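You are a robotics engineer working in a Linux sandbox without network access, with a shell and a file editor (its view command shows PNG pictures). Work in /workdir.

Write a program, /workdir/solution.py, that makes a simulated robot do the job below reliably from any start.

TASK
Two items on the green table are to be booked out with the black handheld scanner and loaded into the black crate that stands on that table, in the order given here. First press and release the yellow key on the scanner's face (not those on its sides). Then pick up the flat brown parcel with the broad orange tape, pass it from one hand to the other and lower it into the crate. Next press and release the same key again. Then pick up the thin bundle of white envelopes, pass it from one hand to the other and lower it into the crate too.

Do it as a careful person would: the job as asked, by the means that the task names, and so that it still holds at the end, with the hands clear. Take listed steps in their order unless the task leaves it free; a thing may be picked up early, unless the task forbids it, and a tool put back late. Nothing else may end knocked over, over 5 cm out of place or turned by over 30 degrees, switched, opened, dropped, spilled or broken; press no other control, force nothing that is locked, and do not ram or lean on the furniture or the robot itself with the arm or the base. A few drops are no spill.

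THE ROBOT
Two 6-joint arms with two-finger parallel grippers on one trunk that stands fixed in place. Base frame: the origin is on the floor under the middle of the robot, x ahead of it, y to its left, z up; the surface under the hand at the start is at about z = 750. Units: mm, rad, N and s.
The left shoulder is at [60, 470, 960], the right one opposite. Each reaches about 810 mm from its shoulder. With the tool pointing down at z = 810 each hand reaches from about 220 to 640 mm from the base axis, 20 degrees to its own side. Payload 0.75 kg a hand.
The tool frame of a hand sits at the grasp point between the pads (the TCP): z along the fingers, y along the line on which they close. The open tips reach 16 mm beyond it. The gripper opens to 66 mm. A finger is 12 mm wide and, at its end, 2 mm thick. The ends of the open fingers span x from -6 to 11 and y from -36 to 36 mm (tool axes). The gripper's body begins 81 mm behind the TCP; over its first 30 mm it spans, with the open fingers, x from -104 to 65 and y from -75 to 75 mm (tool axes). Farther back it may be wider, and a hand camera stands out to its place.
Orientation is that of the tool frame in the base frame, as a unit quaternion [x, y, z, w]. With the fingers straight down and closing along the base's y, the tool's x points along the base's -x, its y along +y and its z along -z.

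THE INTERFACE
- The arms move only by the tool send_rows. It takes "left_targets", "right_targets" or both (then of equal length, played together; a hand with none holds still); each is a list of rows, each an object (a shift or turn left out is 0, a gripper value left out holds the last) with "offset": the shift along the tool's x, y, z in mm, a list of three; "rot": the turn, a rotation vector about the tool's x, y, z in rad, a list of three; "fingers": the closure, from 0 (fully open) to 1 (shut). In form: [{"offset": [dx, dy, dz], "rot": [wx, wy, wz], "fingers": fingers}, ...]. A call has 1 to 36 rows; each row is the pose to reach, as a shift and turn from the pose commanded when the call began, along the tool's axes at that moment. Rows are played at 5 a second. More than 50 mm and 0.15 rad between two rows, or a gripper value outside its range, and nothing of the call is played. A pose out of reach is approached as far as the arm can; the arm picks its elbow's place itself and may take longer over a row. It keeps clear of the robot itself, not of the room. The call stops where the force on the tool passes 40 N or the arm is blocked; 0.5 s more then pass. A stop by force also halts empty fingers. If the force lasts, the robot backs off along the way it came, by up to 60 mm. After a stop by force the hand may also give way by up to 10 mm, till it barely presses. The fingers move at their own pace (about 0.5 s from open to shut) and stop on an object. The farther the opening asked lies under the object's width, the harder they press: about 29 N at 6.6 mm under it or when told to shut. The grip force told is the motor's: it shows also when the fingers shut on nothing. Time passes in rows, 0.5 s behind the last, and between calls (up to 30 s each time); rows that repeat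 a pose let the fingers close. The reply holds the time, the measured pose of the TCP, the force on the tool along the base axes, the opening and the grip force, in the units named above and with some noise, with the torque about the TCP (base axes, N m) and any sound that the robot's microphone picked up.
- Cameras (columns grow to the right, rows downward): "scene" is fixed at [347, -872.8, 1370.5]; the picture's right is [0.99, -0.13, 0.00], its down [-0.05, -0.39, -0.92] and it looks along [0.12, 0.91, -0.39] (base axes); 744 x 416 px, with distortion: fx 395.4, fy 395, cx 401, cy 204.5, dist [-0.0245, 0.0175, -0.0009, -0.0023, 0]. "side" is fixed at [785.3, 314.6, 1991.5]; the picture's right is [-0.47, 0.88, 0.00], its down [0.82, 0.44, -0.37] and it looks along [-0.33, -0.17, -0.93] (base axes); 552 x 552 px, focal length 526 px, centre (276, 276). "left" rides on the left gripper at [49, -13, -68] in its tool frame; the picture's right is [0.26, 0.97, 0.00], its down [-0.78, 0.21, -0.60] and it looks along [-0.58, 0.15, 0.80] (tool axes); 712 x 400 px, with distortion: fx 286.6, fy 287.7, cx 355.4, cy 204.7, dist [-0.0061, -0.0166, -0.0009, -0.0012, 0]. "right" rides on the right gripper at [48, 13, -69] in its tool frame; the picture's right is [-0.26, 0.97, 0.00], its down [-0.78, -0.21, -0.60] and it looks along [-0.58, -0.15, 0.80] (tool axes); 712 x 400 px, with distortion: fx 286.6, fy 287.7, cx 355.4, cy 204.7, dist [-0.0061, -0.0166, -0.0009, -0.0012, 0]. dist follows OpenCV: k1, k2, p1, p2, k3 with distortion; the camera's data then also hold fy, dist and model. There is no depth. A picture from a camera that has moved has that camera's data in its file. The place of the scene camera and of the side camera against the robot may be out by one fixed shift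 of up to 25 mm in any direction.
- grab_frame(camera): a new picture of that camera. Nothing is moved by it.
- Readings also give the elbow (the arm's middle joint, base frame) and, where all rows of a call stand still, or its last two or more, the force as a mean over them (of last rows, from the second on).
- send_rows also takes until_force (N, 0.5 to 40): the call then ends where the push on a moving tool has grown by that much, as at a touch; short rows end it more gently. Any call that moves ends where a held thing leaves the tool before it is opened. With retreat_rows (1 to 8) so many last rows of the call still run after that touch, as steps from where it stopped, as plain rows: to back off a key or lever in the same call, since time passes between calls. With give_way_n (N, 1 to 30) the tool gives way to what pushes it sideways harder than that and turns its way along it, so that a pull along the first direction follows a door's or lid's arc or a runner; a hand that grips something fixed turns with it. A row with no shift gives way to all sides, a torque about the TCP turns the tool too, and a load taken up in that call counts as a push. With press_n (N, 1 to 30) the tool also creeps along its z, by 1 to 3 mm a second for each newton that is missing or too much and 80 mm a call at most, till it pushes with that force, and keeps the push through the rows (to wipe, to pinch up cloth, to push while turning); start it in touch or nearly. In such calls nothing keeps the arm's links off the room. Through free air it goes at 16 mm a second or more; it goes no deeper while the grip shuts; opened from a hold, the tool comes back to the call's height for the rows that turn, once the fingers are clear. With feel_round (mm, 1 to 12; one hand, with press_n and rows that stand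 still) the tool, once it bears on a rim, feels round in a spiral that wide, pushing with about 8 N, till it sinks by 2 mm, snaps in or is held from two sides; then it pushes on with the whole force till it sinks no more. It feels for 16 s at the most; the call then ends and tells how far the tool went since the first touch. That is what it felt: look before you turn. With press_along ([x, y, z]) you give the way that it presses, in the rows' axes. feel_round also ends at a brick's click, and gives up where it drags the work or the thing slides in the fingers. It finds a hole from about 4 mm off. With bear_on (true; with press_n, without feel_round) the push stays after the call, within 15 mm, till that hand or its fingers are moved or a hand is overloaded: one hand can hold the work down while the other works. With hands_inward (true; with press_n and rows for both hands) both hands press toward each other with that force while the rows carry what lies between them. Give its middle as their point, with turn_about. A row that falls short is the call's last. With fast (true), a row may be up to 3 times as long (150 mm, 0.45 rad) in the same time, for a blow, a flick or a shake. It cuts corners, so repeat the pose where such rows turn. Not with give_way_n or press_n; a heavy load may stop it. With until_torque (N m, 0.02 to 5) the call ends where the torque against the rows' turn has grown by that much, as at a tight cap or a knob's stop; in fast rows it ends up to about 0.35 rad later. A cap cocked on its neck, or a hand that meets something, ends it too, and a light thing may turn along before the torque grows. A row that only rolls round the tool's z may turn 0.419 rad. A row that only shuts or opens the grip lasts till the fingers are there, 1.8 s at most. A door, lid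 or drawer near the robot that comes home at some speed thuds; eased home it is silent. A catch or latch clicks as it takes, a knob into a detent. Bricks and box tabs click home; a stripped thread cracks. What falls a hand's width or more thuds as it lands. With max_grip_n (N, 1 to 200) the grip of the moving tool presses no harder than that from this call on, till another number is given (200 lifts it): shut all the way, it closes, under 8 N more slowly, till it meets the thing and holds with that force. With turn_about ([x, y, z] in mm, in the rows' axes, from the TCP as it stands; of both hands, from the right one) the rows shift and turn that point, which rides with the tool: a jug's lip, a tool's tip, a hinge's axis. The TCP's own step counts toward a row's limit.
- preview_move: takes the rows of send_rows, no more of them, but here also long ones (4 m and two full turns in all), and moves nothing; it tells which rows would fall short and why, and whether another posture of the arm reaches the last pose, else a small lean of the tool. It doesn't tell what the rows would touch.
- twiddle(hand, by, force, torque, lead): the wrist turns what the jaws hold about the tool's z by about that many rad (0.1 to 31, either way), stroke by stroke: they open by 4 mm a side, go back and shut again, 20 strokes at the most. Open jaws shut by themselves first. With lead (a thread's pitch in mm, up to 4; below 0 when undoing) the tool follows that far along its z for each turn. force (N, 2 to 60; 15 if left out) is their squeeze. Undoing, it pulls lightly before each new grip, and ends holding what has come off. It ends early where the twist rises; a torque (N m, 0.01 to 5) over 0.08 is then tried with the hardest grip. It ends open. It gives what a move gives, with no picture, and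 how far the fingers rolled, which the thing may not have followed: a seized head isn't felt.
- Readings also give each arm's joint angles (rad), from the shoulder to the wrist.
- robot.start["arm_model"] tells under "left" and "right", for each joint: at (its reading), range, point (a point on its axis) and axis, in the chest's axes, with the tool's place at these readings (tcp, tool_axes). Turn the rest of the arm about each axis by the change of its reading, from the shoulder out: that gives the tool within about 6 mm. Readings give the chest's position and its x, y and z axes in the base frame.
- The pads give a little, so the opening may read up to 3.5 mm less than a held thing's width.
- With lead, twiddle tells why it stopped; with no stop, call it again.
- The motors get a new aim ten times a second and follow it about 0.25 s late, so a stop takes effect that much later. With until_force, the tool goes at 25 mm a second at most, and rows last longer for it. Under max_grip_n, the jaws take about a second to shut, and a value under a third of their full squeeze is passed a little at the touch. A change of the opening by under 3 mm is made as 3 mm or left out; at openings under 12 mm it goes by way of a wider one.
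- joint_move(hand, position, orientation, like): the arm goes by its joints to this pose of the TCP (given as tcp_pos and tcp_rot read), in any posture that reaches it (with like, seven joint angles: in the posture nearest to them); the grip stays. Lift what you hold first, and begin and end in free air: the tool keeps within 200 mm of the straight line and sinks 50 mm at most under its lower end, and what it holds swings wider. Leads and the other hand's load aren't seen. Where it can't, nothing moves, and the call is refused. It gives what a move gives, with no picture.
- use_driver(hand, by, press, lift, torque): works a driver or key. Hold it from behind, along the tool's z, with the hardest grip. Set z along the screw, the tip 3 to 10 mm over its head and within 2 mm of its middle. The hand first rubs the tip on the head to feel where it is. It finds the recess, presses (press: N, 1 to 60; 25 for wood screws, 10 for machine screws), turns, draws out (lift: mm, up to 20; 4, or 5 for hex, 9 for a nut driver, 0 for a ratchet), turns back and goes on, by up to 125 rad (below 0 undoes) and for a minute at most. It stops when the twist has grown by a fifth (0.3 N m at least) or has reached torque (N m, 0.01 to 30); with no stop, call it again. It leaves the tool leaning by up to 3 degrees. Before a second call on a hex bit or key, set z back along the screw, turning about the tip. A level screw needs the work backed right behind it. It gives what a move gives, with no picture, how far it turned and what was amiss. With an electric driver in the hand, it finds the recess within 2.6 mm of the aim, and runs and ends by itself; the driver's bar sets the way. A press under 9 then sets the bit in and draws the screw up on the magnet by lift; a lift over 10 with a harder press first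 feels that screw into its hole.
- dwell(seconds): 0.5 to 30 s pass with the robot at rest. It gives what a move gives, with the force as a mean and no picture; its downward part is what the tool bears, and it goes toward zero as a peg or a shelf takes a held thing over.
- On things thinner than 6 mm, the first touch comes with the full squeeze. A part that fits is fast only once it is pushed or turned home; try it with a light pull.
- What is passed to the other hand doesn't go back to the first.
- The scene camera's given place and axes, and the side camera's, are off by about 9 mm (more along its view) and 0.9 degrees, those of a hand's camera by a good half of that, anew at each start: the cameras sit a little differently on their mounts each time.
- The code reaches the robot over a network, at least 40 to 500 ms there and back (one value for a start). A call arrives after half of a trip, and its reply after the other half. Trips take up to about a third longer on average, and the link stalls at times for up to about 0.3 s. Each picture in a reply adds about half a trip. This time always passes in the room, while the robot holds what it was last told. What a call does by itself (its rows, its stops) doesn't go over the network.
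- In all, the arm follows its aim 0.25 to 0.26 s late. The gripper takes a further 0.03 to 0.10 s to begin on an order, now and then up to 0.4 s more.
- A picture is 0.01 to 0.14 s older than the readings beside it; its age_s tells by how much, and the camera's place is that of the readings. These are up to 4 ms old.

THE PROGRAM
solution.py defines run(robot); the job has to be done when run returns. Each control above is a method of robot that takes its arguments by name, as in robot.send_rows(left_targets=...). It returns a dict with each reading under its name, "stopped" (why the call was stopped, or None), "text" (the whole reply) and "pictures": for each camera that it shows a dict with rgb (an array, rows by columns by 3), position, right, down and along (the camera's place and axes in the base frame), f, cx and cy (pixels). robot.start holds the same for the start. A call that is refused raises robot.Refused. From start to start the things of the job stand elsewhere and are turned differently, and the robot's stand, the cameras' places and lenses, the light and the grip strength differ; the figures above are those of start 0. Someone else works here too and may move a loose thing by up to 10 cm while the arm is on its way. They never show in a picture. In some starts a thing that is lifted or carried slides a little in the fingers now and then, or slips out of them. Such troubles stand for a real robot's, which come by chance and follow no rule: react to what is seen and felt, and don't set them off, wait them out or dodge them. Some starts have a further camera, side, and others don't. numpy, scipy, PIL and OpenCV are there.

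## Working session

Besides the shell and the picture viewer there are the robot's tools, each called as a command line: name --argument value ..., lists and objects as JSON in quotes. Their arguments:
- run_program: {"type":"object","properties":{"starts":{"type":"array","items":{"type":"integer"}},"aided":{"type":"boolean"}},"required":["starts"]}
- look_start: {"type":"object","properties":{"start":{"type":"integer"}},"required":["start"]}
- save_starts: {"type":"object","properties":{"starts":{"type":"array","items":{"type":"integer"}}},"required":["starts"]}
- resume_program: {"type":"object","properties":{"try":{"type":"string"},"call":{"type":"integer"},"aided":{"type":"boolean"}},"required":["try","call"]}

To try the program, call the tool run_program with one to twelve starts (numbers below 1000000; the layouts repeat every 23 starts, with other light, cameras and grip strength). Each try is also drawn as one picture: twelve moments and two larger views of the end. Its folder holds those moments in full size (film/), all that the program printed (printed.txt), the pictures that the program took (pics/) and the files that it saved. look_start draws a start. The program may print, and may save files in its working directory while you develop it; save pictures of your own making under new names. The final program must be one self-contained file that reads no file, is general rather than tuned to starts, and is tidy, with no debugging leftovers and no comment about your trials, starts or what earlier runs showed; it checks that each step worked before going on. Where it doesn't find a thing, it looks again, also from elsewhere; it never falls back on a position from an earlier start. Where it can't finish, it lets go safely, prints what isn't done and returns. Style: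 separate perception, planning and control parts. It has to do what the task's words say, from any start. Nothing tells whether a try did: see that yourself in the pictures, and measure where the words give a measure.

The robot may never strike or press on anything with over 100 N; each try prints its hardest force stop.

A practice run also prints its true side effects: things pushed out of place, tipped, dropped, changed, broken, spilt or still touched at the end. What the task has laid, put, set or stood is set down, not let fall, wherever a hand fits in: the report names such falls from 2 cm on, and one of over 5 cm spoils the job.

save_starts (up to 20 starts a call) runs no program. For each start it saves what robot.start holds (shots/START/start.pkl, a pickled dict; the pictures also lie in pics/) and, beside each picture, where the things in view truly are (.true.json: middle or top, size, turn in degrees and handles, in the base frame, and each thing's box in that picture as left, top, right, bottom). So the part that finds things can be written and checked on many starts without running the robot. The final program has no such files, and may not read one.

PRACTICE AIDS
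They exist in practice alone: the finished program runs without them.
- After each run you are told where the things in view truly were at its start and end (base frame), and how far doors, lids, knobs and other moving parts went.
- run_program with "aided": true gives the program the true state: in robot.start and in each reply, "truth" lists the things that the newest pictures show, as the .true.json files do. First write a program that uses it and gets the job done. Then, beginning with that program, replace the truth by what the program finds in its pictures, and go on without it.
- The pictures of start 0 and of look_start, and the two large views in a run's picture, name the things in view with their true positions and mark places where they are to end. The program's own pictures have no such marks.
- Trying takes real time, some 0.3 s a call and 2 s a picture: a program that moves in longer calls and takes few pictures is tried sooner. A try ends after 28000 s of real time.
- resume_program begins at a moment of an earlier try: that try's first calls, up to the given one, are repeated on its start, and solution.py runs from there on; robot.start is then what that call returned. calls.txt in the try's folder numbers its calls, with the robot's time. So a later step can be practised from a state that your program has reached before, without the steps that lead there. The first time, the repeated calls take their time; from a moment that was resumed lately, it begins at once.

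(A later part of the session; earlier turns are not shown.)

```bash
cd /workdir; tail -n +175 /tmp/all.txt | grep -v -e upright -e 'big parcel' -e square| head -90; python3 -c "
import pickle,numpy as np
for i in range(40):
    s=pickle.load(open(f'shots/{i}/start.pkl','rb'))
    p=s['pictures']
    print(i,*[(c,p[c]['position'].round().tolist(),p[c]['along'].round(2).tolist(),p[c]['f'],p[c]['rgb'].shape[:2]) for c in ('scene','side')], p['left']['f'],p['left']['rgb'].shape)
"
python3 -c "
import pickle,numpy as np,cv2
for c,nm in (('scene',4),('side',6)):
  ims=[]
  for i in range(24):
    s=pickle.load(open(f'shots/{i}/start.pkl','rb'))
    im=s['pictures'][c]['rgb'][:,:,::-1].copy()
    im=cv2.resize(im,(496,278) if c=='scene' else (330,330),interpolation=cv2.INTER_AREA)
    cv2.putText(im,str(i),(5,20),0,0.7,(0,255,255),2)
    ims.append(im)
  cv2.imwrite(f'/tmp/m_{c}.png',np.vstack([np.hstack(ims[k:k+nm]) for k in range(0,24,nm)]))
"
```

```text
    front scan key [410.0, -89.0, 770.0] None None None None
    orange-taped parcel [330.0, -300.0, 890.0] [204.0, 108.0, 31.0] -90.0 0 [875.0, 906.0]
    upper black crate [573.0, 378.0, 901.0] [482.0, 338.0, 302.0] -95.0 0 [750.0, 1052.0]
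    bundle of envelopes [616.0, -70.0, 848.0] [224.0, 114.0, 14.0] 0.0 0 [841.0, 855.0]
25 ['scene', 'right', 'left', 'side'] [300.9, 470.1, 1157.9] [300.5, -470.4, 1158.4] [0.1, 0.0, 960.1]
    front scan key [460.0, -189.0, 770.0] None None None None
    orange-taped parcel [380.0, -400.0, 890.0] [204.0, 108.0, 31.0] -90.0 0 [875.0, 906.0]
    upper black crate [520.0, 222.0, 901.0] [482.0, 338.0, 302.0] 18.0 0 [750.0, 1052.0]
    bundle of envelopes [666.0, -170.0, 848.0] [224.0, 114.0, 14.0] 0.0 0 [841.0, 855.0]
26 ['scene', 'right', 'left', 'side'] [300.4, 470.0, 1158.2] [300.1, -469.8, 1158.3] [-0.0, 0.0, 959.9]
    front scan key [460.0, -189.0, 770.0] None None None None
    orange-taped parcel [380.0, -400.0, 890.0] [204.0, 108.0, 31.0] -90.0 0 [875.0, 906.0]
    upper black crate [657.0, 271.0, 901.0] [482.0, 338.0, 302.0] 149.0 0 [750.0, 1052.0]
    bundle of envelopes [666.0, -170.0, 848.0] [224.0, 114.0, 14.0] 0.0 0 [841.0, 855.0]
27 ['scene', 'right', 'left', 'side'] [300.0, 470.0, 1158.0] [300.5, -469.8, 1157.8] [0.0, 0.1, 959.9]
    front scan key [410.0, -189.0, 770.0] None None None None
    orange-taped parcel [330.0, -400.0, 890.0] [204.0, 108.0, 31.0] -90.0 0 [875.0, 906.0]
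    upper black crate [592.0, 268.0, 901.0] [482.0, 338.0, 302.0] -16.0 0 [750.0, 1052.0]
    bundle of envelopes [616.0, -170.0, 848.0] [224.0, 114.0, 14.0] 0.0 0 [841.0, 855.0]
28 ['scene', 'right', 'left', 'side'] [300.2, 470.5, 1158.6] [300.8, -470.6, 1158.3] [0.0, 0.0, 960.1]
    front scan key [410.0, -189.0, 770.0] None None None None
    orange-taped parcel [330.0, -400.0, 890.0] [204.0, 108.0, 31.0] -90.0 0 [875.0, 906.0]
    upper black crate [631.0, 147.0, 901.0] [482.0, 338.0, 302.0] 0.0 0 [750.0, 1052.0]
    bundle of envelopes [616.0, -170.0, 848.0] [224.0, 114.0, 14.0] 0.0 0 [841.0, 855.0]
29 ['scene', 'right', 'left', 'side'] [300.4, 470.2, 1158.2] [300.4, -470.4, 1158.1] [0.1, -0.0, 959.9]
    front scan key [460.0, -139.0, 770.0] None None None None
    orange-taped parcel [380.0, -350.0, 890.0] [204.0, 108.0, 31.0] -90.0 0 [875.0, 906.0]
    upper black crate [489.0, 271.0, 901.0] [482.0, 338.0, 302.0] 13.0 0 [750.0, 1052.0]
    bundle of envelopes [666.0, -120.0, 848.0] [224.0, 114.0, 14.0] 0.0 0 [841.0, 855.0]
30 ['scene', 'right', 'left', 'side'] [300.6, 469.9, 1157.4] [300.5, -470.1, 1158.4] [0.1, -0.1, 960.1]
    front scan key [410.0, -189.0, 770.0] None None None None
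    orange-taped parcel [330.0, -400.0, 890.0] [204.0, 108.0, 31.0] -90.0 0 [875.0, 906.0]
    upper black crate [504.0, 282.0, 901.0] [482.0, 338.0, 302.0] 7.0 0 [750.0, 1052.0]
    bundle of envelopes [616.0, -170.0, 848.0] [224.0, 114.0, 14.0] 0.0 0 [841.0, 855.0]
31 ['scene', 'right', 'left', 'side'] [300.5, 469.7, 1158.0] [300.4, -470.6, 1157.9] [0.3, 0.0, 960.0]
    front scan key [410.0, -139.0, 770.0] None None None None
    orange-taped parcel [330.0, -350.0, 890.0] [204.0, 108.0, 31.0] -90.0 0 [875.0, 906.0]
    upper black crate [578.0, 312.0, 901.0] [482.0, 338.0, 302.0] -90.0 0 [750.0, 1052.0]
    bundle of envelopes [616.0, -120.0, 848.0] [224.0, 114.0, 14.0] 0.0 0 [841.0, 855.0]
32 ['scene', 'right', 'left', 'side'] [300.2, 469.2, 1158.1] [300.6, -469.6, 1158.0] [-0.2, 0.0, 960.0]
    front scan key [460.0, -139.0, 770.0] None None None None
    orange-taped parcel [380.0, -350.0, 890.0] [204.0, 108.0, 31.0] -90.0 0 [875.0, 906.0]
    upper black crate [559.0, 306.0, 901.0] [482.0, 338.0, 302.0] 1.0 0 [750.0, 1052.0]
    bundle of envelopes [666.0, -120.0, 848.0] [224.0, 114.0, 14.0] 0.0 0 [841.0, 855.0]
33 ['scene', 'right', 'left', 'side'] [300.6, 469.6, 1157.9] [300.7, -470.2, 1158.0] [0.0, 0.1, 960.0]
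    front scan key [460.0, -189.0, 770.0] None None None None
    orange-taped parcel [380.0, -400.0, 890.0] [204.0, 108.0, 31.0] -90.0 0 [875.0, 906.0]
    upper black crate [589.0, 272.0, 901.0] [482.0, 338.0, 302.0] 171.0 0 [750.0, 1052.0]
    bundle of envelopes [666.0, -170.0, 848.0] [224.0, 114.0, 14.0] 0.0 0 [841.0, 855.0]
34 ['scene', 'right', 'left', 'side'] [300.5, 470.5, 1157.8] [300.0, -469.6, 1158.3] [-0.1, -0.1, 960.0]
    front scan key [460.0, -189.0, 770.0] None None None None
    orange-taped parcel [380.0, -400.0, 890.0] [204.0, 108.0, 31.0] -90.0 0 [875.0, 906.0]
    upper black crate [655.0, 256.0, 901.0] [482.0, 338.0, 302.0] -28.0 0 [750.0, 1052.0]
    bundle of envelopes [666.0, -170.0, 848.0] [224.0, 114.0, 14.0] 0.0 0 [841.0, 855.0]
35 ['scene', 'right', 'left', 'side'] [300.7, 469.9, 1158.3] [300.7, -469.6, 1158.3] [0.0, -0.1, 960.0]
    front scan key [410.0, -189.0, 770.0] None None None None
    orange-taped parcel [330.0, -400.0, 890.0] [204.0, 108.0, 31.0] -90.0 0 [875.0, 906.0]
    upper black crate [525.0, 228.0, 901.0] [482.0, 338.0, 302.0] -162.0 0 [750.0, 1052.0]
    bundle of envelopes [616.0, -170.0, 848.0] [224.0, 114.0, 14.0] 0.0 0 [841.0, 855.0]
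36 ['scene', 'right', 'left', 'side'] [300.3, 470.3, 1158.2] [300.4, -469.8, 1158.6] [-0.0, -0.0, 960.0]
    front scan key [460.0, -139.0, 770.0] None None None None
    orange-taped parcel [380.0, -350.0, 890.0] [204.0, 108.0, 31.0] -90.0 0 [875.0, 906.0]
    upper black crate [677.0, 257.0, 901.0] [482.0, 338.0, 302.0] -168.0 0 [750.0, 1052.0]
    bundle of envelopes [666.0, -120.0, 848.0] [224.0, 114.0, 14.0] 0.0 0 [841.0, 855.0]
37 ['scene', 'right', 'left', 'side'] [300.3, 471.1, 1158.0] [300.5, -470.1, 1158.3] [-0.2, 0.0, 959.9]
    front scan key [460.0, -139.0, 770.0] None None None None
    orange-taped parcel [380.0, -350.0, 890.0] [204.0, 108.0, 31.0] -90.0 0 [875.0, 906.0]
    upper black crate [489.0, 225.0, 901.0] [482.0, 338.0, 302.0] 176.0 0 [750.0, 1052.0]
    bundle of envelopes [666.0, -120.0, 848.0] [224.0, 114.0, 14.0] 0.0 0 [841.0, 855.0]
38 ['scene', 'right', 'left', 'side'] [300.7, 470.0, 1158.1] [300.5, -469.8, 1158.2] [0.1, -0.0, 960.1]
    front scan key [410.0, -89.0, 770.0] None None None None
    orange-taped parcel [330.0, -300.0, 890.0] [204.0, 108.0, 31.0] -90.0 0 [875.0, 906.0]
    upper black crate [601.0, 360.0, 901.0] [482.0, 338.0, 302.0] 158.0 0 [750.0, 1052.0]
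    bundle of envelopes [616.0, -70.0, 848.0] [224.0, 114.0, 14.0] 0.0 0 [841.0, 855.0]
39 ['scene', 'right', 'left', 'side'] [300.2, 470.0, 1157.7] [300.3, -470.4, 1157.7] [0.1, 0.1, 959.9]
    front scan key [460.0, -139.0, 770.0] None None None None
    orange-taped parcel [380.0, -350.0, 890.0] [204.0, 108.0, 31.0] -90.0 0 [875.0, 906.0]
    upper black crate [635.0, 310.0, 901.0] [482.0, 338.0, 302.0] 107.0 0 [750.0, 1052.0]
    bundle of envelopes [666.0, -120.0, 848.0] [224.0, 114.0, 14.0] 0.0 0 [841.0, 855.0]
0 ('scene', [347.0, -873.0, 1370.0], [0.12, 0.91, -0.39], 395.4, (416, 744)) ('side', [785.0, 315.0, 1992.0], [-0.33, -0.17, -0.93], 525.8, (552, 552)) 286.6 (400, 712, 3)
1 ('scene', [100.0, -808.0, 1349.0], [0.27, 0.9, -0.35], 424.9, (416, 744)) ('side', [278.0, 323.0, 2019.0], [0.07, -0.16, -0.98], 510.3, (552, 552)) 286.6 (400, 712, 3)
2 ('scene', [1144.0, 530.0, 1443.0], [-0.81, -0.46, -0.36], 575.1, (416, 744)) ('side', [235.0, 4.0, 1988.0], [0.2, 0.02, -0.98], 470.5, (552, 552)) 286.6 (400, 712, 3)
3 ('scene', [63.0, -774.0, 1365.0], [0.47, 0.79, -0.39], 393.4, (416, 744)) ('side', [742.0, -18.0, 2027.0], [-0.2, -0.05, -0.98], 365.5, (552, 552)) 286.6 (400, 712, 3)
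4 ('scene', [-77.0, -689.0, 1422.0], [0.57, 0.7, -0.43], 392.9, (416, 744)) ('side', [766.0, 208.0, 1955.0], [-0.36, -0.12, -0.93], 458.8, (552, 552)) 286.6 (400, 712, 3)
5 ('scene', [578.0, 23.0, 2008.0], [-0.26, -0.05, -0.97], 277.8, (416, 744)) ('side', [-551.0, -1080.0, 1883.0], [0.58, 0.65, -0.5], 758.3, (552, 552)) 286.6 (400, 712, 3)
6 ('scene', [-325.0, -502.0, 1250.0], [0.77, 0.6, -0.21], 512.1, (416, 744)) ('side', [611.0, 48.0, 2013.0], [-0.2, -0.01, -0.98], 409.7, (552, 552)) 286.6 (400, 712, 3)
7 ('scene', [-405.0, -939.0, 1398.0], [0.64, 0.72, -0.27], 575.1, (416, 744)) ('side', [764.0, -35.0, 1950.0], [-0.35, 0.02, -0.94], 442.1, (552, 552)) 286.6 (400, 712, 3)
8 ('scene', [-312.0, -456.0, 1408.0], [0.77, 0.52, -0.38], 447.4, (416, 744)) ('side', [599.0, 291.0, 1967.0], [-0.23, -0.24, -0.94], 539.9, (552, 552)) 286.6 (400, 712, 3)
9 ('scene', [572.0, 116.0, 1987.0], [-0.15, -0.06, -0.99], 410.7, (416, 744)) ('side', [328.0, -357.0, 2289.0], [0.11, 0.28, -0.95], 629.1, (552, 552)) 286.6 (400, 712, 3)
10 ('scene', [-38.0, -708.0, 1424.0], [0.56, 0.71, -0.43], 404.3, (416, 744)) ('side', [682.0, -197.0, 1980.0], [-0.26, 0.16, -0.95], 446.3, (552, 552)) 286.6 (400, 712, 3)
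11 ('scene', [31.0, 764.0, 1378.0], [0.45, -0.82, -0.36], 445.4, (416, 744)) ('side', [748.0, 68.0, 2013.0], [-0.28, 0.02, -0.96], 380.3, (552, 552)) 286.6 (400, 712, 3)
12 ('scene', [-904.0, -1580.0, 1779.0], [0.6, 0.73, -0.32], 575.1, (416, 744)) ('side', [755.0, 133.0, 1946.0], [-0.36, -0.07, -0.93], 429.2, (552, 552)) 286.6 (400, 712, 3)
13 ('scene', [-633.0, -1103.0, 1615.0], [0.66, 0.68, -0.33], 575.1, (416, 744)) ('side', [537.0, 124.0, 2017.0], [0.0, -0.06, -1.0], 471.5, (552, 552)) 286.6 (400, 712, 3)
14 ('scene', [-49.0, -674.0, 1426.0], [0.54, 0.72, -0.42], 416.3, (416, 744)) ('side', [435.0, 361.0, 1914.0], [0.0, -0.38, -0.93], 481.8, (552, 552)) 286.6 (400, 712, 3)
15 ('scene', [-651.0, 1276.0, 1600.0], [0.61, -0.73, -0.31], 575.1, (416, 744)) ('side', [441.0, 129.0, 2061.0], [0.06, -0.03, -1.0], 410.5, (552, 552)) 286.6 (400, 712, 3)
16 ('scene', [64.0, 925.0, 1248.0], [0.39, -0.91, -0.16], 514.7, (416, 744)) ('side', [769.0, -235.0, 1979.0], [-0.33, 0.21, -0.92], 429.0, (552, 552)) 286.6 (400, 712, 3)
17 ('scene', [-304.0, -456.0, 1377.0], [0.79, 0.51, -0.35], 457.4, (416, 744)) ('side', [269.0, 293.0, 1934.0], [0.1, -0.25, -0.96], 482.3, (552, 552)) 286.6 (400, 712, 3)
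18 ('scene', [-268.0, -566.0, 1255.0], [0.79, 0.58, -0.21], 529.4, (416, 744)) ('side', [713.0, -191.0, 1982.0], [-0.31, 0.17, -0.93], 436.2, (552, 552)) 286.6 (400, 712, 3)
19 ('scene', [57.0, -811.0, 1280.0], [0.45, 0.81, -0.39], 575.1, (416, 744)) ('side', [660.0, -237.0, 1990.0], [-0.24, 0.23, -0.94], 450.9, (552, 552)) 286.6 (400, 712, 3)
20 ('scene', [-418.0, -849.0, 1495.0], [0.69, 0.64, -0.34], 575.1, (416, 744)) ('side', [338.0, -40.0, 1998.0], [0.05, 0.02, -1.0], 524.6, (552, 552)) 286.6 (400, 712, 3)
21 ('scene', [-551.0, -1209.0, 1610.0], [0.6, 0.74, -0.32], 575.1, (416, 744)) ('side', [429.0, -93.0, 2033.0], [0.03, 0.14, -0.99], 434.2, (552, 552)) 286.6 (400, 712, 3)
22 ('scene', [785.0, 116.0, 2024.0], [-0.29, -0.03, -0.96], 452.7, (416, 744)) ('side', [233.0, -98.0, 2016.0], [0.17, 0.17, -0.97], 438.2, (552, 552)) 286.6 (400, 712, 3)
23 ('scene', [648.0, 42.0, 2055.0], [-0.08, -0.07, -0.99], 332.4, (416, 744)) ('side', [53.0, 263.0, 2302.0], [0.3, -0.2, -0.93], 661.7, (552, 552)) 286.6 (400, 712, 3)
24 ('scene', [-19.0, -706.0, 1468.0], [0.48, 0.75, -0.45], 411.8, (416, 744)) ('side', [339.0, 38.0, 2055.0], [0.01, 0.07, -1.0], 455.4, (552, 552)) 286.6 (400, 712, 3)
25 ('scene', [585.0, 41.0, 2010.0], [-0.24, 0.0, -0.97], 341.5, (416, 744)) ('side', [557.0, -652.0, 1767.0], [-0.09, 0.62, -0.78], 440.4, (552, 552)) 286.6 (400, 712, 3)
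26 ('scene', [-45.0, -694.0, 1374.0], [0.58, 0.72, -0.39], 404.5, (416, 744)) ('side', [826.0, -54.0, 2003.0], [-0.28, -0.01, -0.96], 388.1, (552, 552)) 286.6 (400, 712, 3)
27 ('scene', [-574.0, -673.0, 1434.0], [0.81, 0.51, -0.29], 575.1, (416, 744)) ('side', [786.0, 227.0, 1943.0], [-0.37, -0.14, -0.92], 469.1, (552, 552)) 286.6 (400, 712, 3)
28 ('scene', [-694.0, -1142.0, 1521.0], [0.68, 0.68, -0.27], 575.1, (416, 744)) ('side', [538.0, -329.0, 1958.0], [-0.12, 0.29, -0.95], 490.3, (552, 552)) 286.6 (400, 712, 3)
29 ('scene', [198.0, 104.0, 1986.0], [0.16, -0.08, -0.98], 474.0, (416, 744)) ('side', [887.0, -531.0, 1727.0], [-0.51, 0.5, -0.71], 503.4, (552, 552)) 286.6 (400, 712, 3)
30 ('scene', [-342.0, -468.0, 1356.0], [0.82, 0.47, -0.33], 465.5, (416, 744)) ('side', [689.0, -269.0, 1938.0], [-0.34, 0.24, -0.91], 472.9, (552, 552)) 286.6 (400, 712, 3)
31 ('scene', [-904.0, -1469.0, 1960.0], [0.6, 0.69, -0.4], 575.1, (416, 744)) ('side', [526.0, -140.0, 1994.0], [-0.17, 0.19, -0.97], 461.7, (552, 552)) 286.6 (400, 712, 3)
32 ('scene', [790.0, 258.0, 2282.0], [-0.29, -0.14, -0.95], 571.9, (416, 744)) ('side', [430.0, -289.0, 1951.0], [0.01, 0.32, -0.95], 440.1, (552, 552)) 286.6 (400, 712, 3)
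33 ('scene', [-104.0, -665.0, 1397.0], [0.64, 0.66, -0.39], 417.4, (416, 744)) ('side', [574.0, 73.0, 2011.0], [-0.11, -0.06, -0.99], 464.5, (552, 552)) 286.6 (400, 712, 3)
34 ('scene', [-260.0, -500.0, 1226.0], [0.84, 0.51, -0.2], 502.7, (416, 744)) ('side', [659.0, 118.0, 2024.0], [-0.17, -0.06, -0.98], 462.0, (552, 552)) 286.6 (400, 712, 3)
35 ('scene', [-336.0, -470.0, 1303.0], [0.84, 0.47, -0.26], 499.8, (416, 744)) ('side', [498.0, -139.0, 2001.0], [-0.14, 0.12, -0.98], 508.1, (552, 552)) 286.6 (400, 712, 3)
36 ('scene', [-594.0, -1153.0, 1594.0], [0.63, 0.71, -0.31], 575.1, (416, 744)) ('side', [611.0, 113.0, 2016.0], [-0.05, -0.12, -0.99], 394.5, (552, 552)) 286.6 (400, 712, 3)
37 ('scene', [-490.0, -788.0, 1350.0], [0.75, 0.63, -0.21], 575.1, (416, 744)) ('side', [586.0, 50.0, 1978.0], [-0.22, -0.0, -0.98], 384.4, (552, 552)) 286.6 (400, 712, 3)
38 ('scene', [-773.0, -1050.0, 1509.0], [0.71, 0.66, -0.26], 575.1, (416, 744)) ('side', [547.0, 290.0, 2037.0], [-0.03, -0.15, -0.99], 473.0, (552, 552)) 286.6 (400, 712, 3)
39 ('scene', [-578.0, -1196.0, 1608.0], [0.61, 0.73, -0.32], 575.1, (416, 744)) ('side', [773.0, 200.0, 2013.0], [-0.32, -0.1, -0.94], 462.5, (552, 552)) 286.6 (400, 712, 3)
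```

View /tmp/m_scene.png

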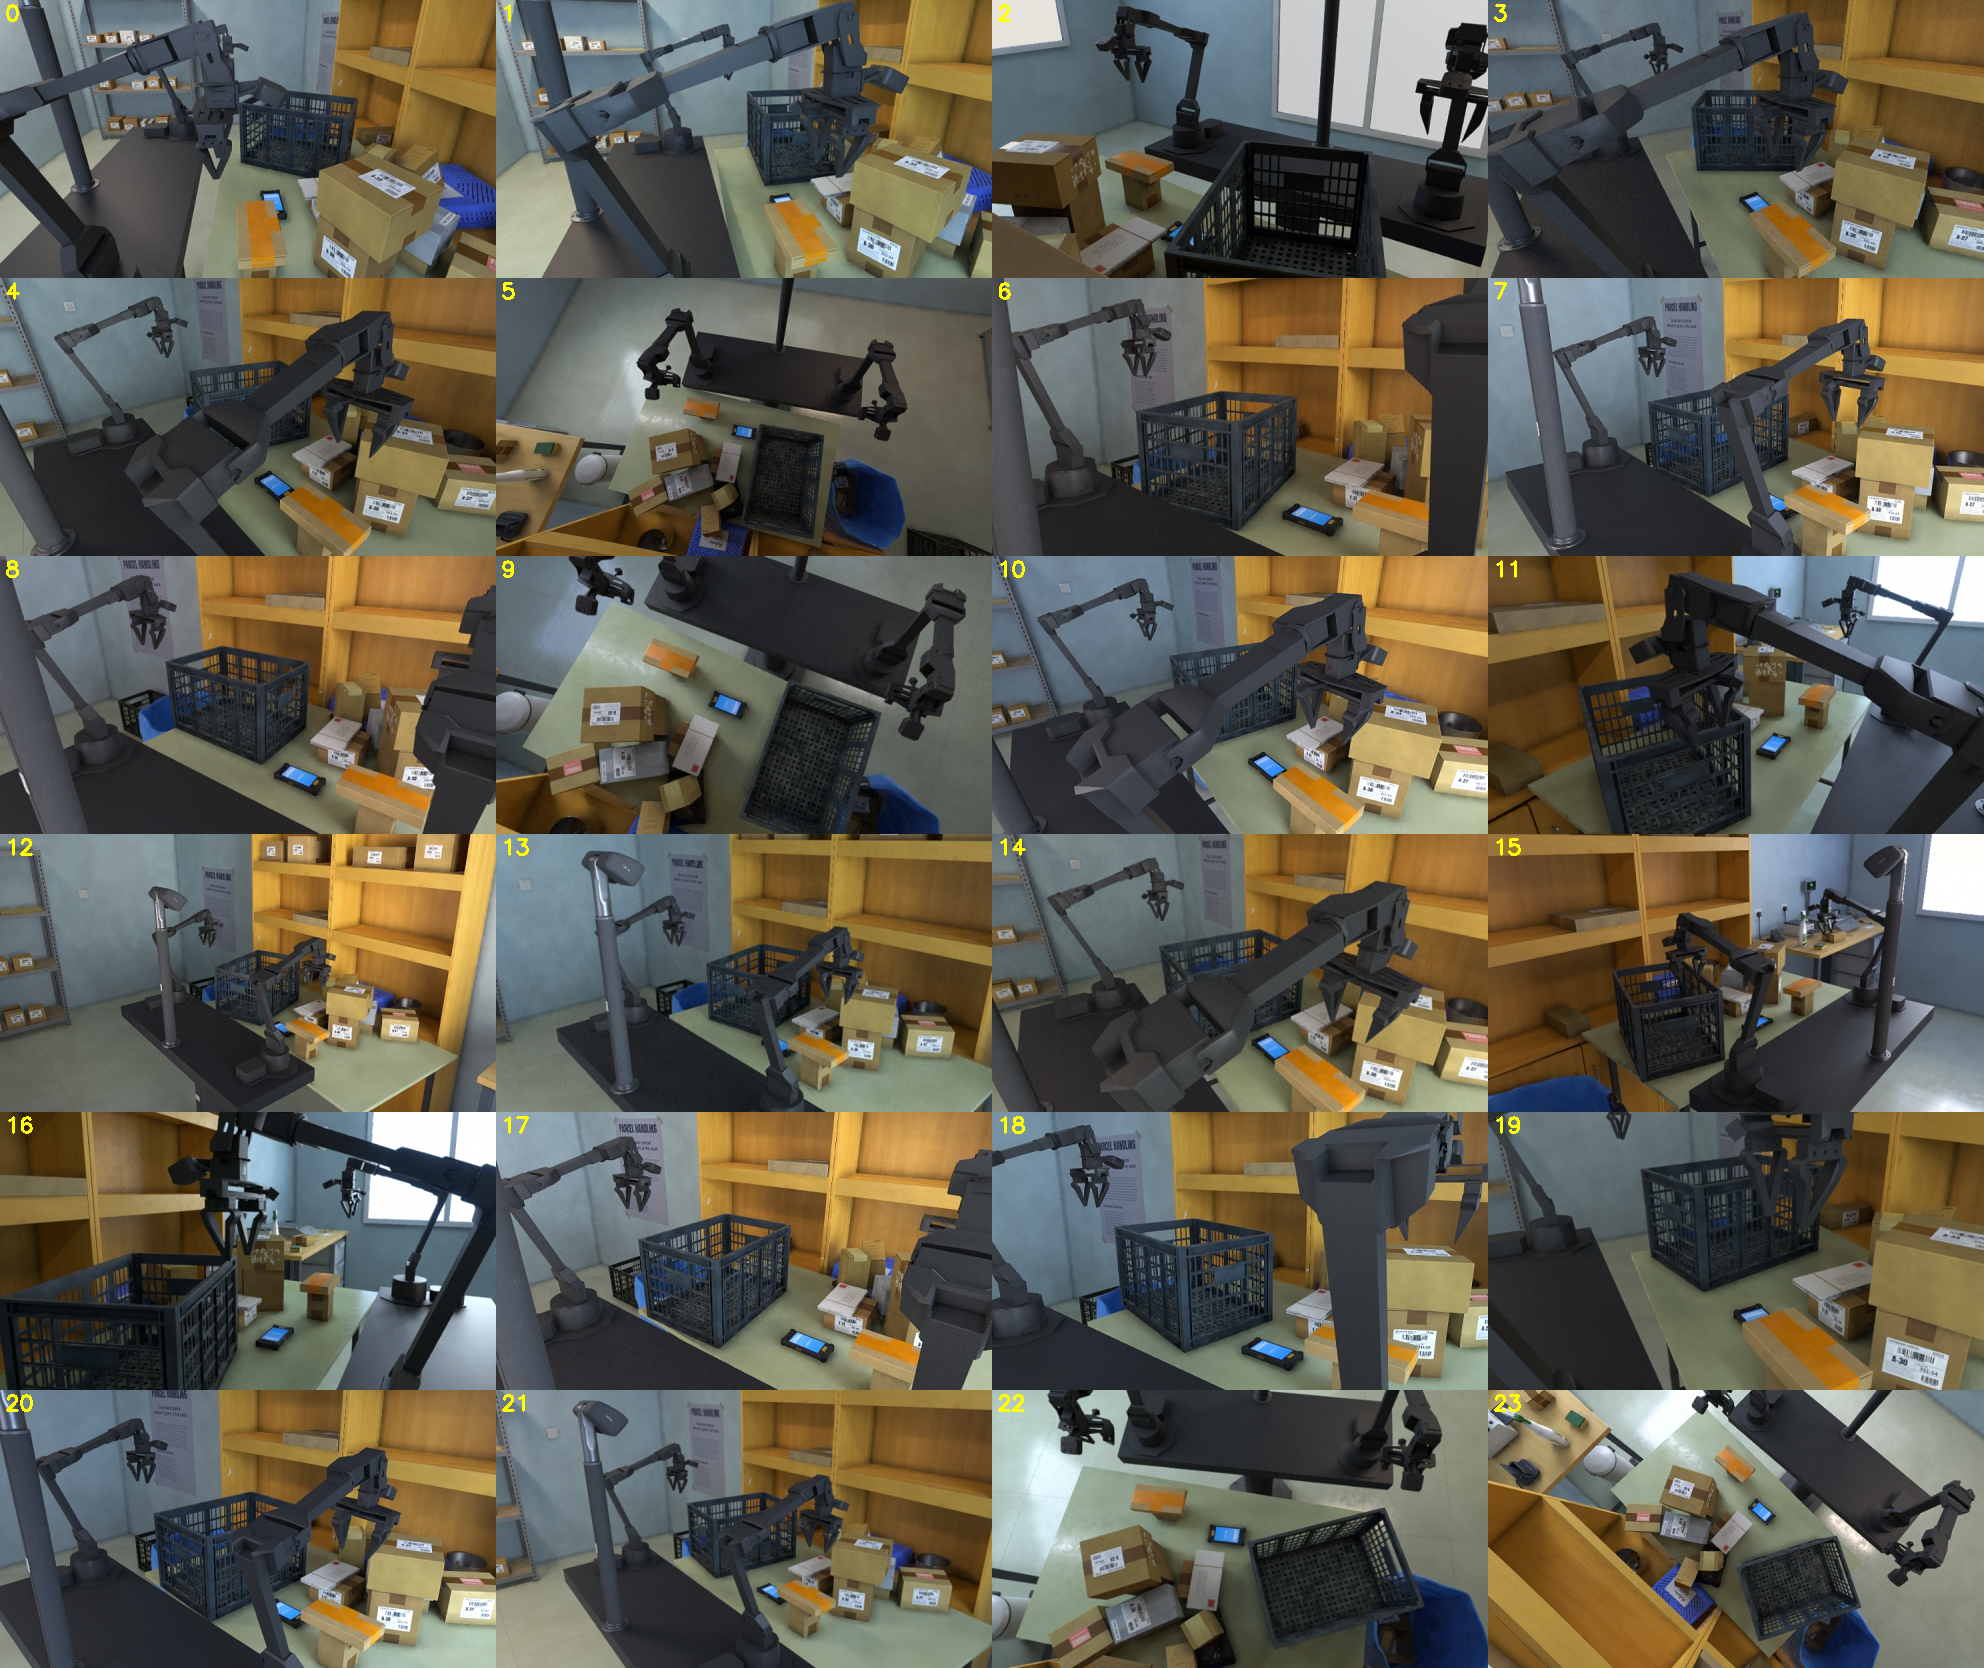

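View /tmp/m_side.png

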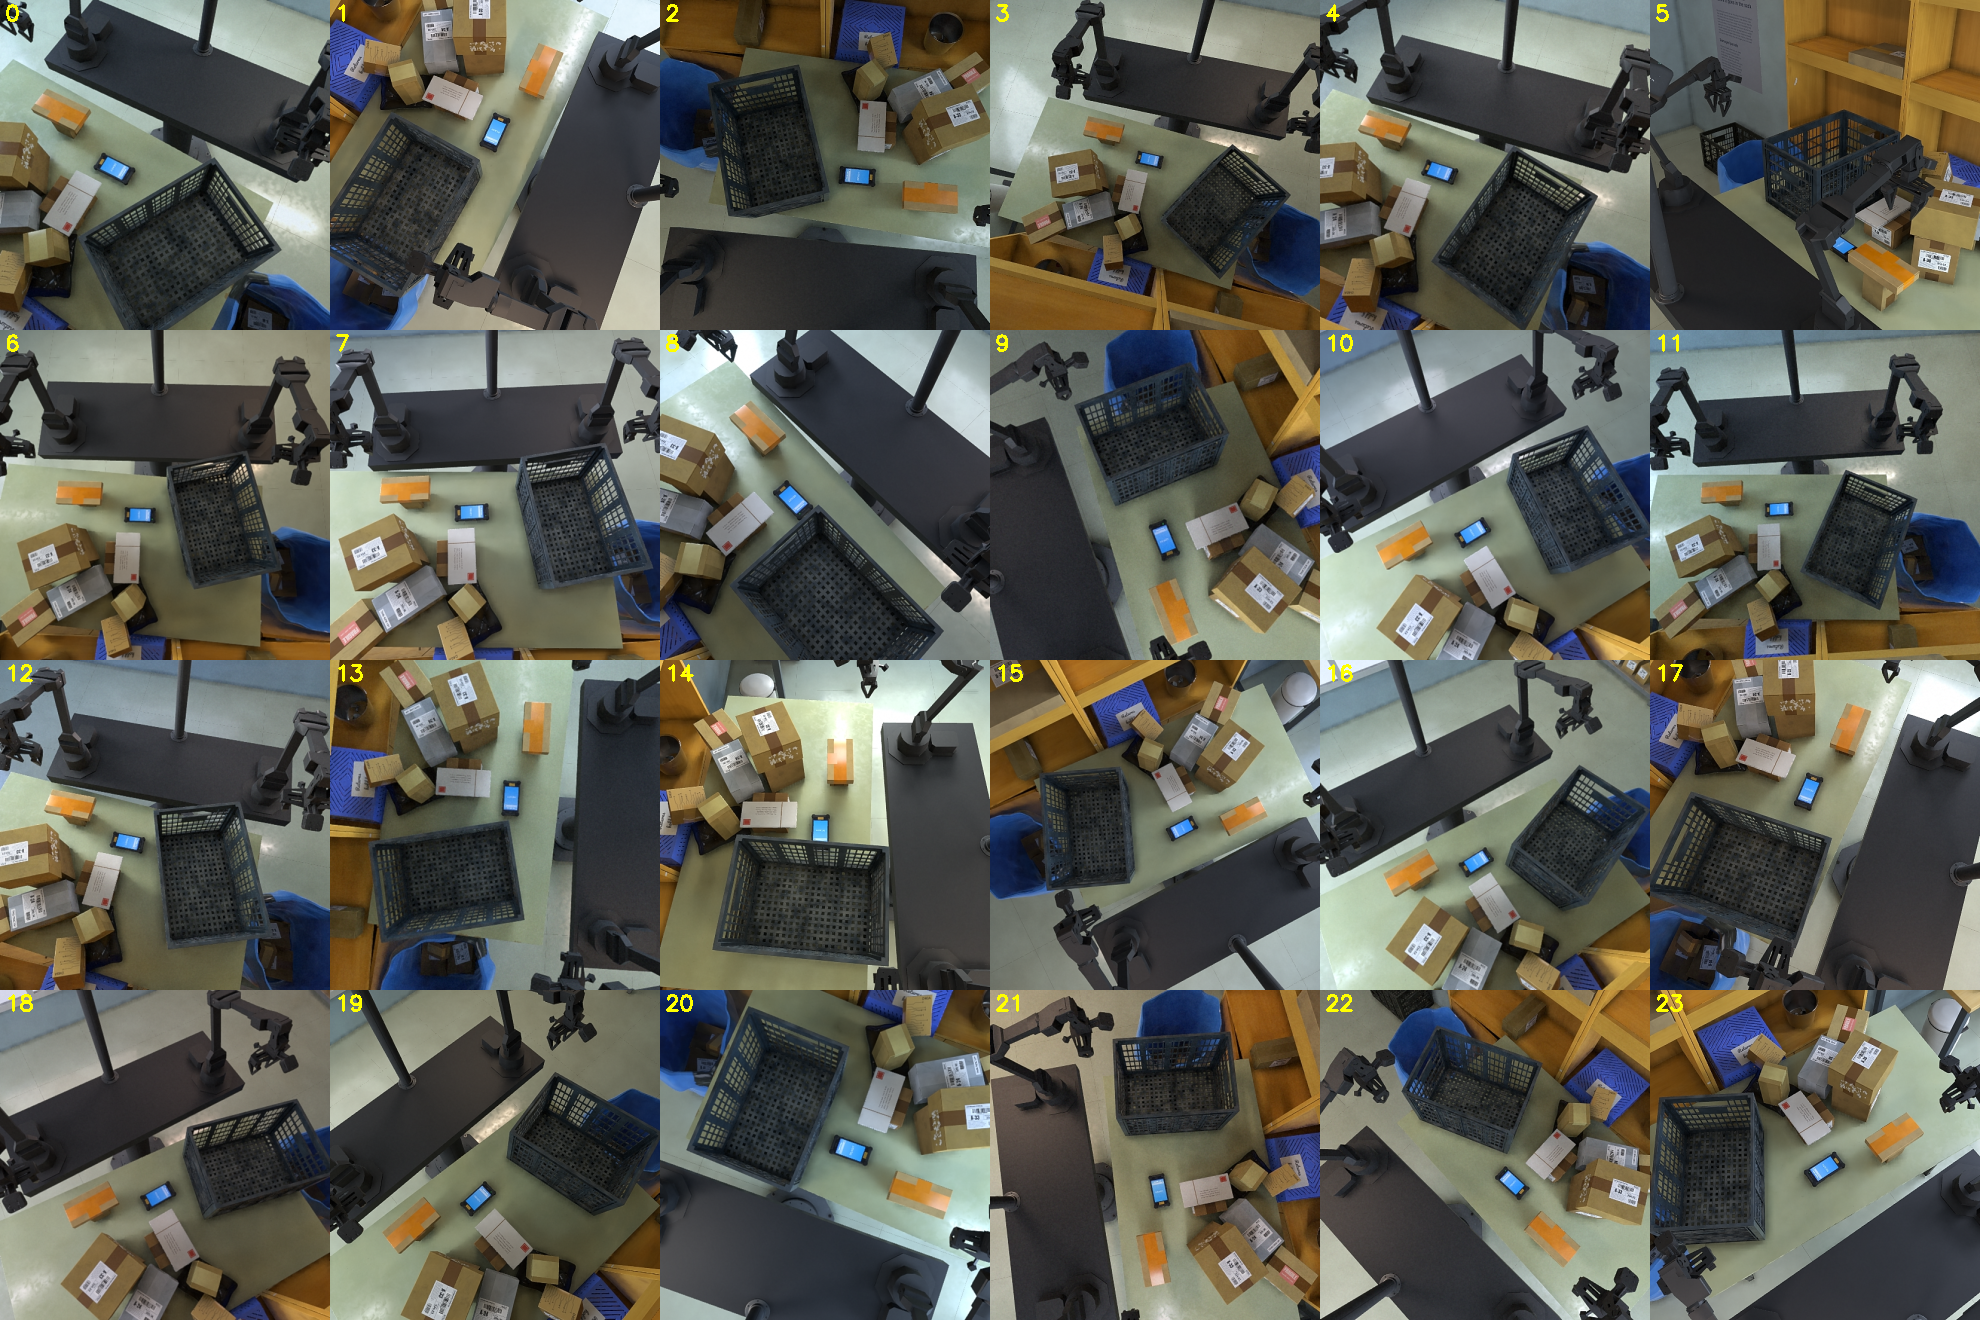

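```bash
mkdir -p /workdir/dev && cd /workdir/dev && cat > kin.py <<'EOF'
import numpy as np
from scipy.spatial.transform import Rotation as Rot
SH={'left':np.array([60.,470,960]),'right':np.array([60.,-470,960])}
SG={'left':-1.,'right':1.}
UP=np.array([59.55,0,300.]); FORE=300.; HAND=199.7
LO=np.array([-3.05433,-1.81514,0.03491,-3.05433,-1.8326,-3.05433]);HI=np.array([3.05433,1.22173,3.10669,3.05433,2.19911,3.05433])
def rz(a): c,s=np.cos(a),np.sin(a); return np.array([[c,-s,0],[s,c,0],[0,0,1.]])
def ry(a): c,s=np.cos(a),np.sin(a); return np.array([[c,0,s],[0,1.,0],[-s,0,c]])
def rx(a): c,s=np.cos(a),np.sin(a); return np.array([[1.,0,0],[0,c,-s],[0,s,c]])
def six(q): return np.array([q[0],q[1],q[3],q[4],q[5],q[6]])
def seven(q): return [float(q[0]),float(q[1]),0.,float(q[2]),float(q[3]),float(q[4]),float(q[5])]
def fk(h,q,full=False):
    s=SG[h]
    R1=rz(s*q[0]);R2=R1@ry(q[1]);e=SH[h]+R2@UP
    R3=R2@ry(q[2]);w=e+R3[:,2]*FORE
    R4=R3@rz(s*q[3]);R5=R4@ry(q[4]);R6=R5@rz(s*q[5])
    p=w+R6[:,2]*HAND
    if full: return p,R6,e,w,(R1,R2,R3,R4,R5,R6)
    return p,R6
def ik(h,p,R):
    s=SG[h];w=p-R[:,2]*HAND-SH[h];L=np.linalg.norm(UP);a0=np.arctan2(UP[0],UP[2])
    d=np.linalg.norm(w);out=[]
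    if d>L+FORE-1e-6: return out
    yaw=np.arctan2(w[1],w[0]);r=np.hypot(w[0],w[1])
    b=np.arccos((d*d-L*L-FORE**2)/(2*L*FORE))
    q2=np.arctan2(r,w[2])-np.arctan2(FORE*np.sin(b),L+FORE*np.cos(b))-a0
    q3=b+a0
    M=(rz(yaw)@ry(q2+q3)).T@R
    for f in (1,-1):
        q5=f*np.arccos(np.clip(M[2,2],-1,1))
        q4=np.arctan2(f*M[1,2],f*M[0,2]);q6=np.arctan2(f*M[2,1],-f*M[2,0])
        q=np.array([s*yaw,q2,q3,s*q4,q5,s*q6])
        if np.all(q>LO) and np.all(q<HI): out.append(q)
    return out
def frame(z,x=None,y=None):
    z=np.array(z,float);z/=np.linalg.norm(z)
    if x is not None:
        x=np.array(x,float);x-=z*(x@z);x/=np.linalg.norm(x);y=np.cross(z,x)
    else:
        y=np.array(y,float);y-=z*(y@z);y/=np.linalg.norm(y);x=np.cross(y,z)
    return np.column_stack([x,y,z])
EOF
python3 -c "
from kin import *
import pickle
for i in range(3):
  s=pickle.load(open(f'../shots/{i}/start.pkl','rb'))
  for h in ('left','right'):
    q=six(s['arm_model'][h]['at']);p,R=fk(h,q);print(p.round(1),s[h+'_tcp_pos'],Rot.from_matrix(R).as_quat().round(3),s[h+'_tcp_rot'],ik(h,p,R)[0].round(3))
    P=s['pictures'][h];C=np.column_stack([P['right'],P['down'],P['along']])
    print('  cam',(R.T@(P['position']-p)).round(1),(R.T@C).T.round(3).tolist())
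"
cd /workdir; cat dev/kin.py > solution.py; cat >> solution.py <<'EOF'

import time, pickle
def run(robot):
    print([a for a in dir(robot) if not a.startswith('_')])
    log=[]
    def show(tag,r):
        print('-----',tag,'wall',round(time.time()-t0,1),list(r['pictures']) if 'pictures' in r else None,[k for k in r])
        print(r['text'])
        log.append((tag,r))
    t0=time.time()
    r=robot.send_rows(right_targets=[{'offset':[0,0,-30]},{'offset':[0,0,-60]}]);show('rows',r)
    r=robot.grab_frame(camera='right');show('grab',r)
    r=robot.preview_move(right_targets=[{'offset':[-700,0,0]}]);show('preview',r)
    def jm(h,p,R):
        q=ik(h,np.array(p,float),R)
        print('ik',[x.round(2) for x in q])
        try:
            r=robot.joint_move(hand=h,position=list(map(float,p)),orientation=Rot.from_matrix(R).as_quat().tolist(),like=seven(q[0]));show('jm',r)
        except robot.Refused as e: print('refused',e)
        r=robot.grab_frame(camera=h);log.append(('g',r))
    D=frame([0,0,-1],x=[-1,0,0])
    jm('right',[460,-250,1150],frame([-0.3,0,-1],x=[-1,0,0]))
    jm('right',[460,-139,950],D)
    r=robot.send_rows(right_targets=[{'fingers':1}]);show('shut',r)
    r=robot.grab_frame(camera='right');log.append(('g',r))
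    jm('right',[460,-139,860],D)
    r=robot.dwell(seconds=1);show('dwell',r)
    r=robot.send_rows(right_targets=[{'offset':[0,0,-1]}]);show('tiny',r)
    r=robot.send_rows(right_targets=[{'offset':[0,0,20]},{'offset':[0,0,40]}]);show('down',r)
    r=robot.grab_frame(camera='right');log.append(('g',r))
    r=robot.grab_frame(camera='scene');log.append(('g',r))
    r=robot.send_rows(right_targets=[{'offset':[0,0,5*k]} for k in range(1,12)]+[{'offset':[0,0,25]},{'offset':[0,0,25]}],until_force=5,retreat_rows=2);show('press',r)
    r=robot.grab_frame(camera='right');log.append(('g',r))
    pickle.dump(log,open('log.pkl','wb'))
EOF
```

```text
[ 300.5  470.1 1157.7] [300.6, 470.1, 1157.7] [ 0.001  1.    -0.001 -0.005] [0.001, 1.0, -0.001, -0.004] [-2.000e-03 -3.350e-01  1.585e+00  1.000e-03  1.901e+00 -4.000e-03]
  cam [ 49.1 -12.6 -68.2] [[0.257, 0.966, -0.001], [-0.775, 0.206, -0.597], [-0.577, 0.154, 0.802]]
[ 300.5 -470.2 1158.5] [300.6, -470.1, 1158.5] [-0.002  1.    -0.001 -0.003] [-0.002, 1.0, -0.002, -0.003] [ 1.000e-03 -3.360e-01  1.583e+00 -3.000e-03  1.900e+00 -3.000e-03]
  cam [ 47.8  12.9 -69. ] [[-0.256, 0.967, -0.001], [-0.775, -0.206, -0.597], [-0.577, -0.152, 0.802]]
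[ 300.1  469.7 1158. ] [300.0, 469.6, 1158.0] [-0.     1.     0.001 -0.004] [-0.001, 1.0, 0.001, -0.003] [ 2.000e-03 -3.370e-01  1.586e+00 -1.000e-03  1.900e+00  2.000e-03]
  cam [ 47.6 -12.2 -69.3] [[0.256, 0.967, -0.0], [-0.774, 0.205, -0.599], [-0.579, 0.153, 0.801]]
[ 300.2 -470.1 1158.2] [300.2, -470.1, 1158.1] [ 0.002  1.     0.    -0.004] [0.002, 1.0, 0.001, -0.004] [-1.000e-03 -3.360e-01  1.585e+00  1.000e-03  1.901e+00  2.000e-03]
  cam [ 47.7  12.8 -69.2] [[-0.258, 0.966, -0.002], [-0.774, -0.207, -0.598], [-0.579, -0.153, 0.801]]
[ 300.7  470.3 1157.9] [300.8, 470.3, 1158.0] [ 0.001  1.    -0.    -0.004] [0.001, 1.0, -0.001, -0.003] [-2.000e-03 -3.350e-01  1.585e+00  1.000e-03  1.900e+00 -4.000e-03]
  cam [ 48.1 -12.2 -69.2] [[0.257, 0.967, 0.0], [-0.776, 0.206, -0.596], [-0.576, 0.153, 0.803]]
[ 300.3 -470.4 1158.4] [300.2, -470.4, 1158.4] [-0.002  1.    -0.001 -0.003] [-0.001, 1.0, -0.001, -0.003] [ 0.    -0.337  1.584 -0.002  1.9   -0.004]
  cam [ 47.8  12.6 -69. ] [[-0.257, 0.966, 0.001], [-0.776, -0.206, -0.596], [-0.576, -0.154, 0.803]]
```

run_program --starts '[0]' --aided true

```text
start 0: the program crashed; ended at 2 s after 3 calls; force stops 0; side effects: none; picture: runs/003_start0/film.png
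truly, at the start (base frame, mm): front scan key middle [460.0, -139.0, 770.0], slid to -0.0 (shut 0.0, open 1.0); orange-taped parcel middle [380.0, -350.0, 890.0], turned -90.0 degrees; upper black crate middle [646.0, 295.0, 901.0], turned -31.0 degrees; bundle of envelopes middle [666.0, -120.0, 848.0], turned 0.0 degrees; small upright parcel middle [380.0, -350.0, 812.0], turned -90.0 degrees; big parcel middle [658.0, -388.0, 988.0], turned -66.0 degrees
truly, at the end (base frame, mm): front scan key middle [460.0, -139.0, 770.0], slid to -0.0 (shut 0.0, open 1.0); orange-taped parcel middle [380.0, -350.0, 890.0], turned -90.0 degrees; upper black crate middle [646.0, 295.0, 901.0], turned -31.0 degrees; bundle of envelopes middle [666.0, -120.0, 848.0], turned 0.0 degrees; small upright parcel middle [380.0, -350.0, 812.0], turned -90.0 degrees; big parcel middle [658.0, -388.0, 988.0], turned -66.0 degrees
truly, parts that move: front scan key slides from 0 (shut) to 1 (open) mm: -0 at the start, -0 to -0 on the way, -0 at the end
['Refused', 'start']
----- rows wall 0.7 [] ['stopped', 'text', 'clock', 'left_tcp_pos', 'left_tcp_rot', 'left_wrist_force', 'left_ft_torque', 'left_width', 'left_gripper_force', 'left_joint angles', 'left_elbow', 'right_tcp_pos', 'right_tcp_rot', 'right_wrist_force', 'right_ft_torque', 'right_width', 'right_gripper_force', 'right_joint angles', 'right_elbow', "right joints allow a turn about the tool's z of", 'chest position', 'chest axes', 'truth', 'pictures']
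clock: 1.1
left_tcp_pos: [300.5, 470.1, 1157.7]
left_tcp_rot: [0.001, 1.0, -0.001, -0.004]
left_wrist_force: [-0.1, -0.3, -2.1]
left_ft_torque: [0.03, -0.29, 0.06]
left_width: 66.1
left_gripper_force: 0.0
left_joint angles: [-0.002, -0.335, 0.0, 1.585, 0.002, 1.901, -0.003]
left_elbow: [18.0, 469.9, 1263.1]
right_tcp_pos: [298.1, -469.9, 1218.3]
right_tcp_rot: [-0.002, 1.0, -0.002, -0.002]
right_wrist_force: [-8.9, 1.5, -11.6]
right_ft_torque: [0.07, -0.28, 0.06]
right_width: 66.1
right_gripper_force: 0.0
right_joint angles: [0.002, -0.26, 0.0, 1.297, -0.003, 2.108, -0.003]
right_elbow: [40.9, -469.8, 1265.1]
right joints allow a turn about the tool's z of: [2.967, -2.967]
chest position: [-0.1, -0.0, 960.1]
chest axes: [[1.0, 0.0, 0.0], [0.0, 1.0, 0.0], [0.0, 0.0, 1.0]]
----- grab wall 1.5 ['right'] ['stopped', 'text', 'taken', 'truth', 'pictures']
taken
----- preview wall 1.8 [] ['stopped', 'text', 'right hand would fall short', 'truth', 'pictures']
right hand would fall short: row 1 (row 1: joint 5 at its end (1 is at the shoulder); short by 581.0 mm and 0.0 rad; no clear posture reaches the last pose from here)
ik []
Traceback (most recent call last):
  File "solution.py", line 63, in run
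    jm('right',[460,-250,1150],frame([-0.3,0,-1],x=[-1,0,0]))
    ~~^^^^^^^^^^^^^^^^^^^^^^^^^^^^^^^^^^^^^^^^^^^^^^^^^^^^^^^
  File "solution.py", line 59, in jm
    r=robot.joint_move(hand=h,position=list(map(float,p)),orientation=Rot.from_matrix(R).as_quat().tolist(),like=seven(q[0]));show('jm',r)
                                                                                                                       ~^^^
IndexError: list index out of range
```

```bash
cd /workdir; sed -i 's/frame(\[-0.3,0,-1\]/frame([0.0,0,-1]/; s/\[460,-250,1150\]/[420,-250,1120]/; s/print(r\[.text.\])/print("\\n".join(l for l in r["text"].split("\\n") if not l.startswith(("left","chest"))))/; s/,\[k for k in r\])/)/' solution.py; grep -n "print" solution.py
```

```text
45:    print([a for a in dir(robot) if not a.startswith('_')])
48:        print('-----',tag,'wall',round(time.time()-t0,1),list(r['pictures']) if 'pictures' in r else None)
49:        print("\n".join(l for l in r["text"].split("\n") if not l.startswith(("left","chest"))))
57:        print('ik',[x.round(2) for x in q])
60:        except robot.Refused as e: print('refused',e)
```

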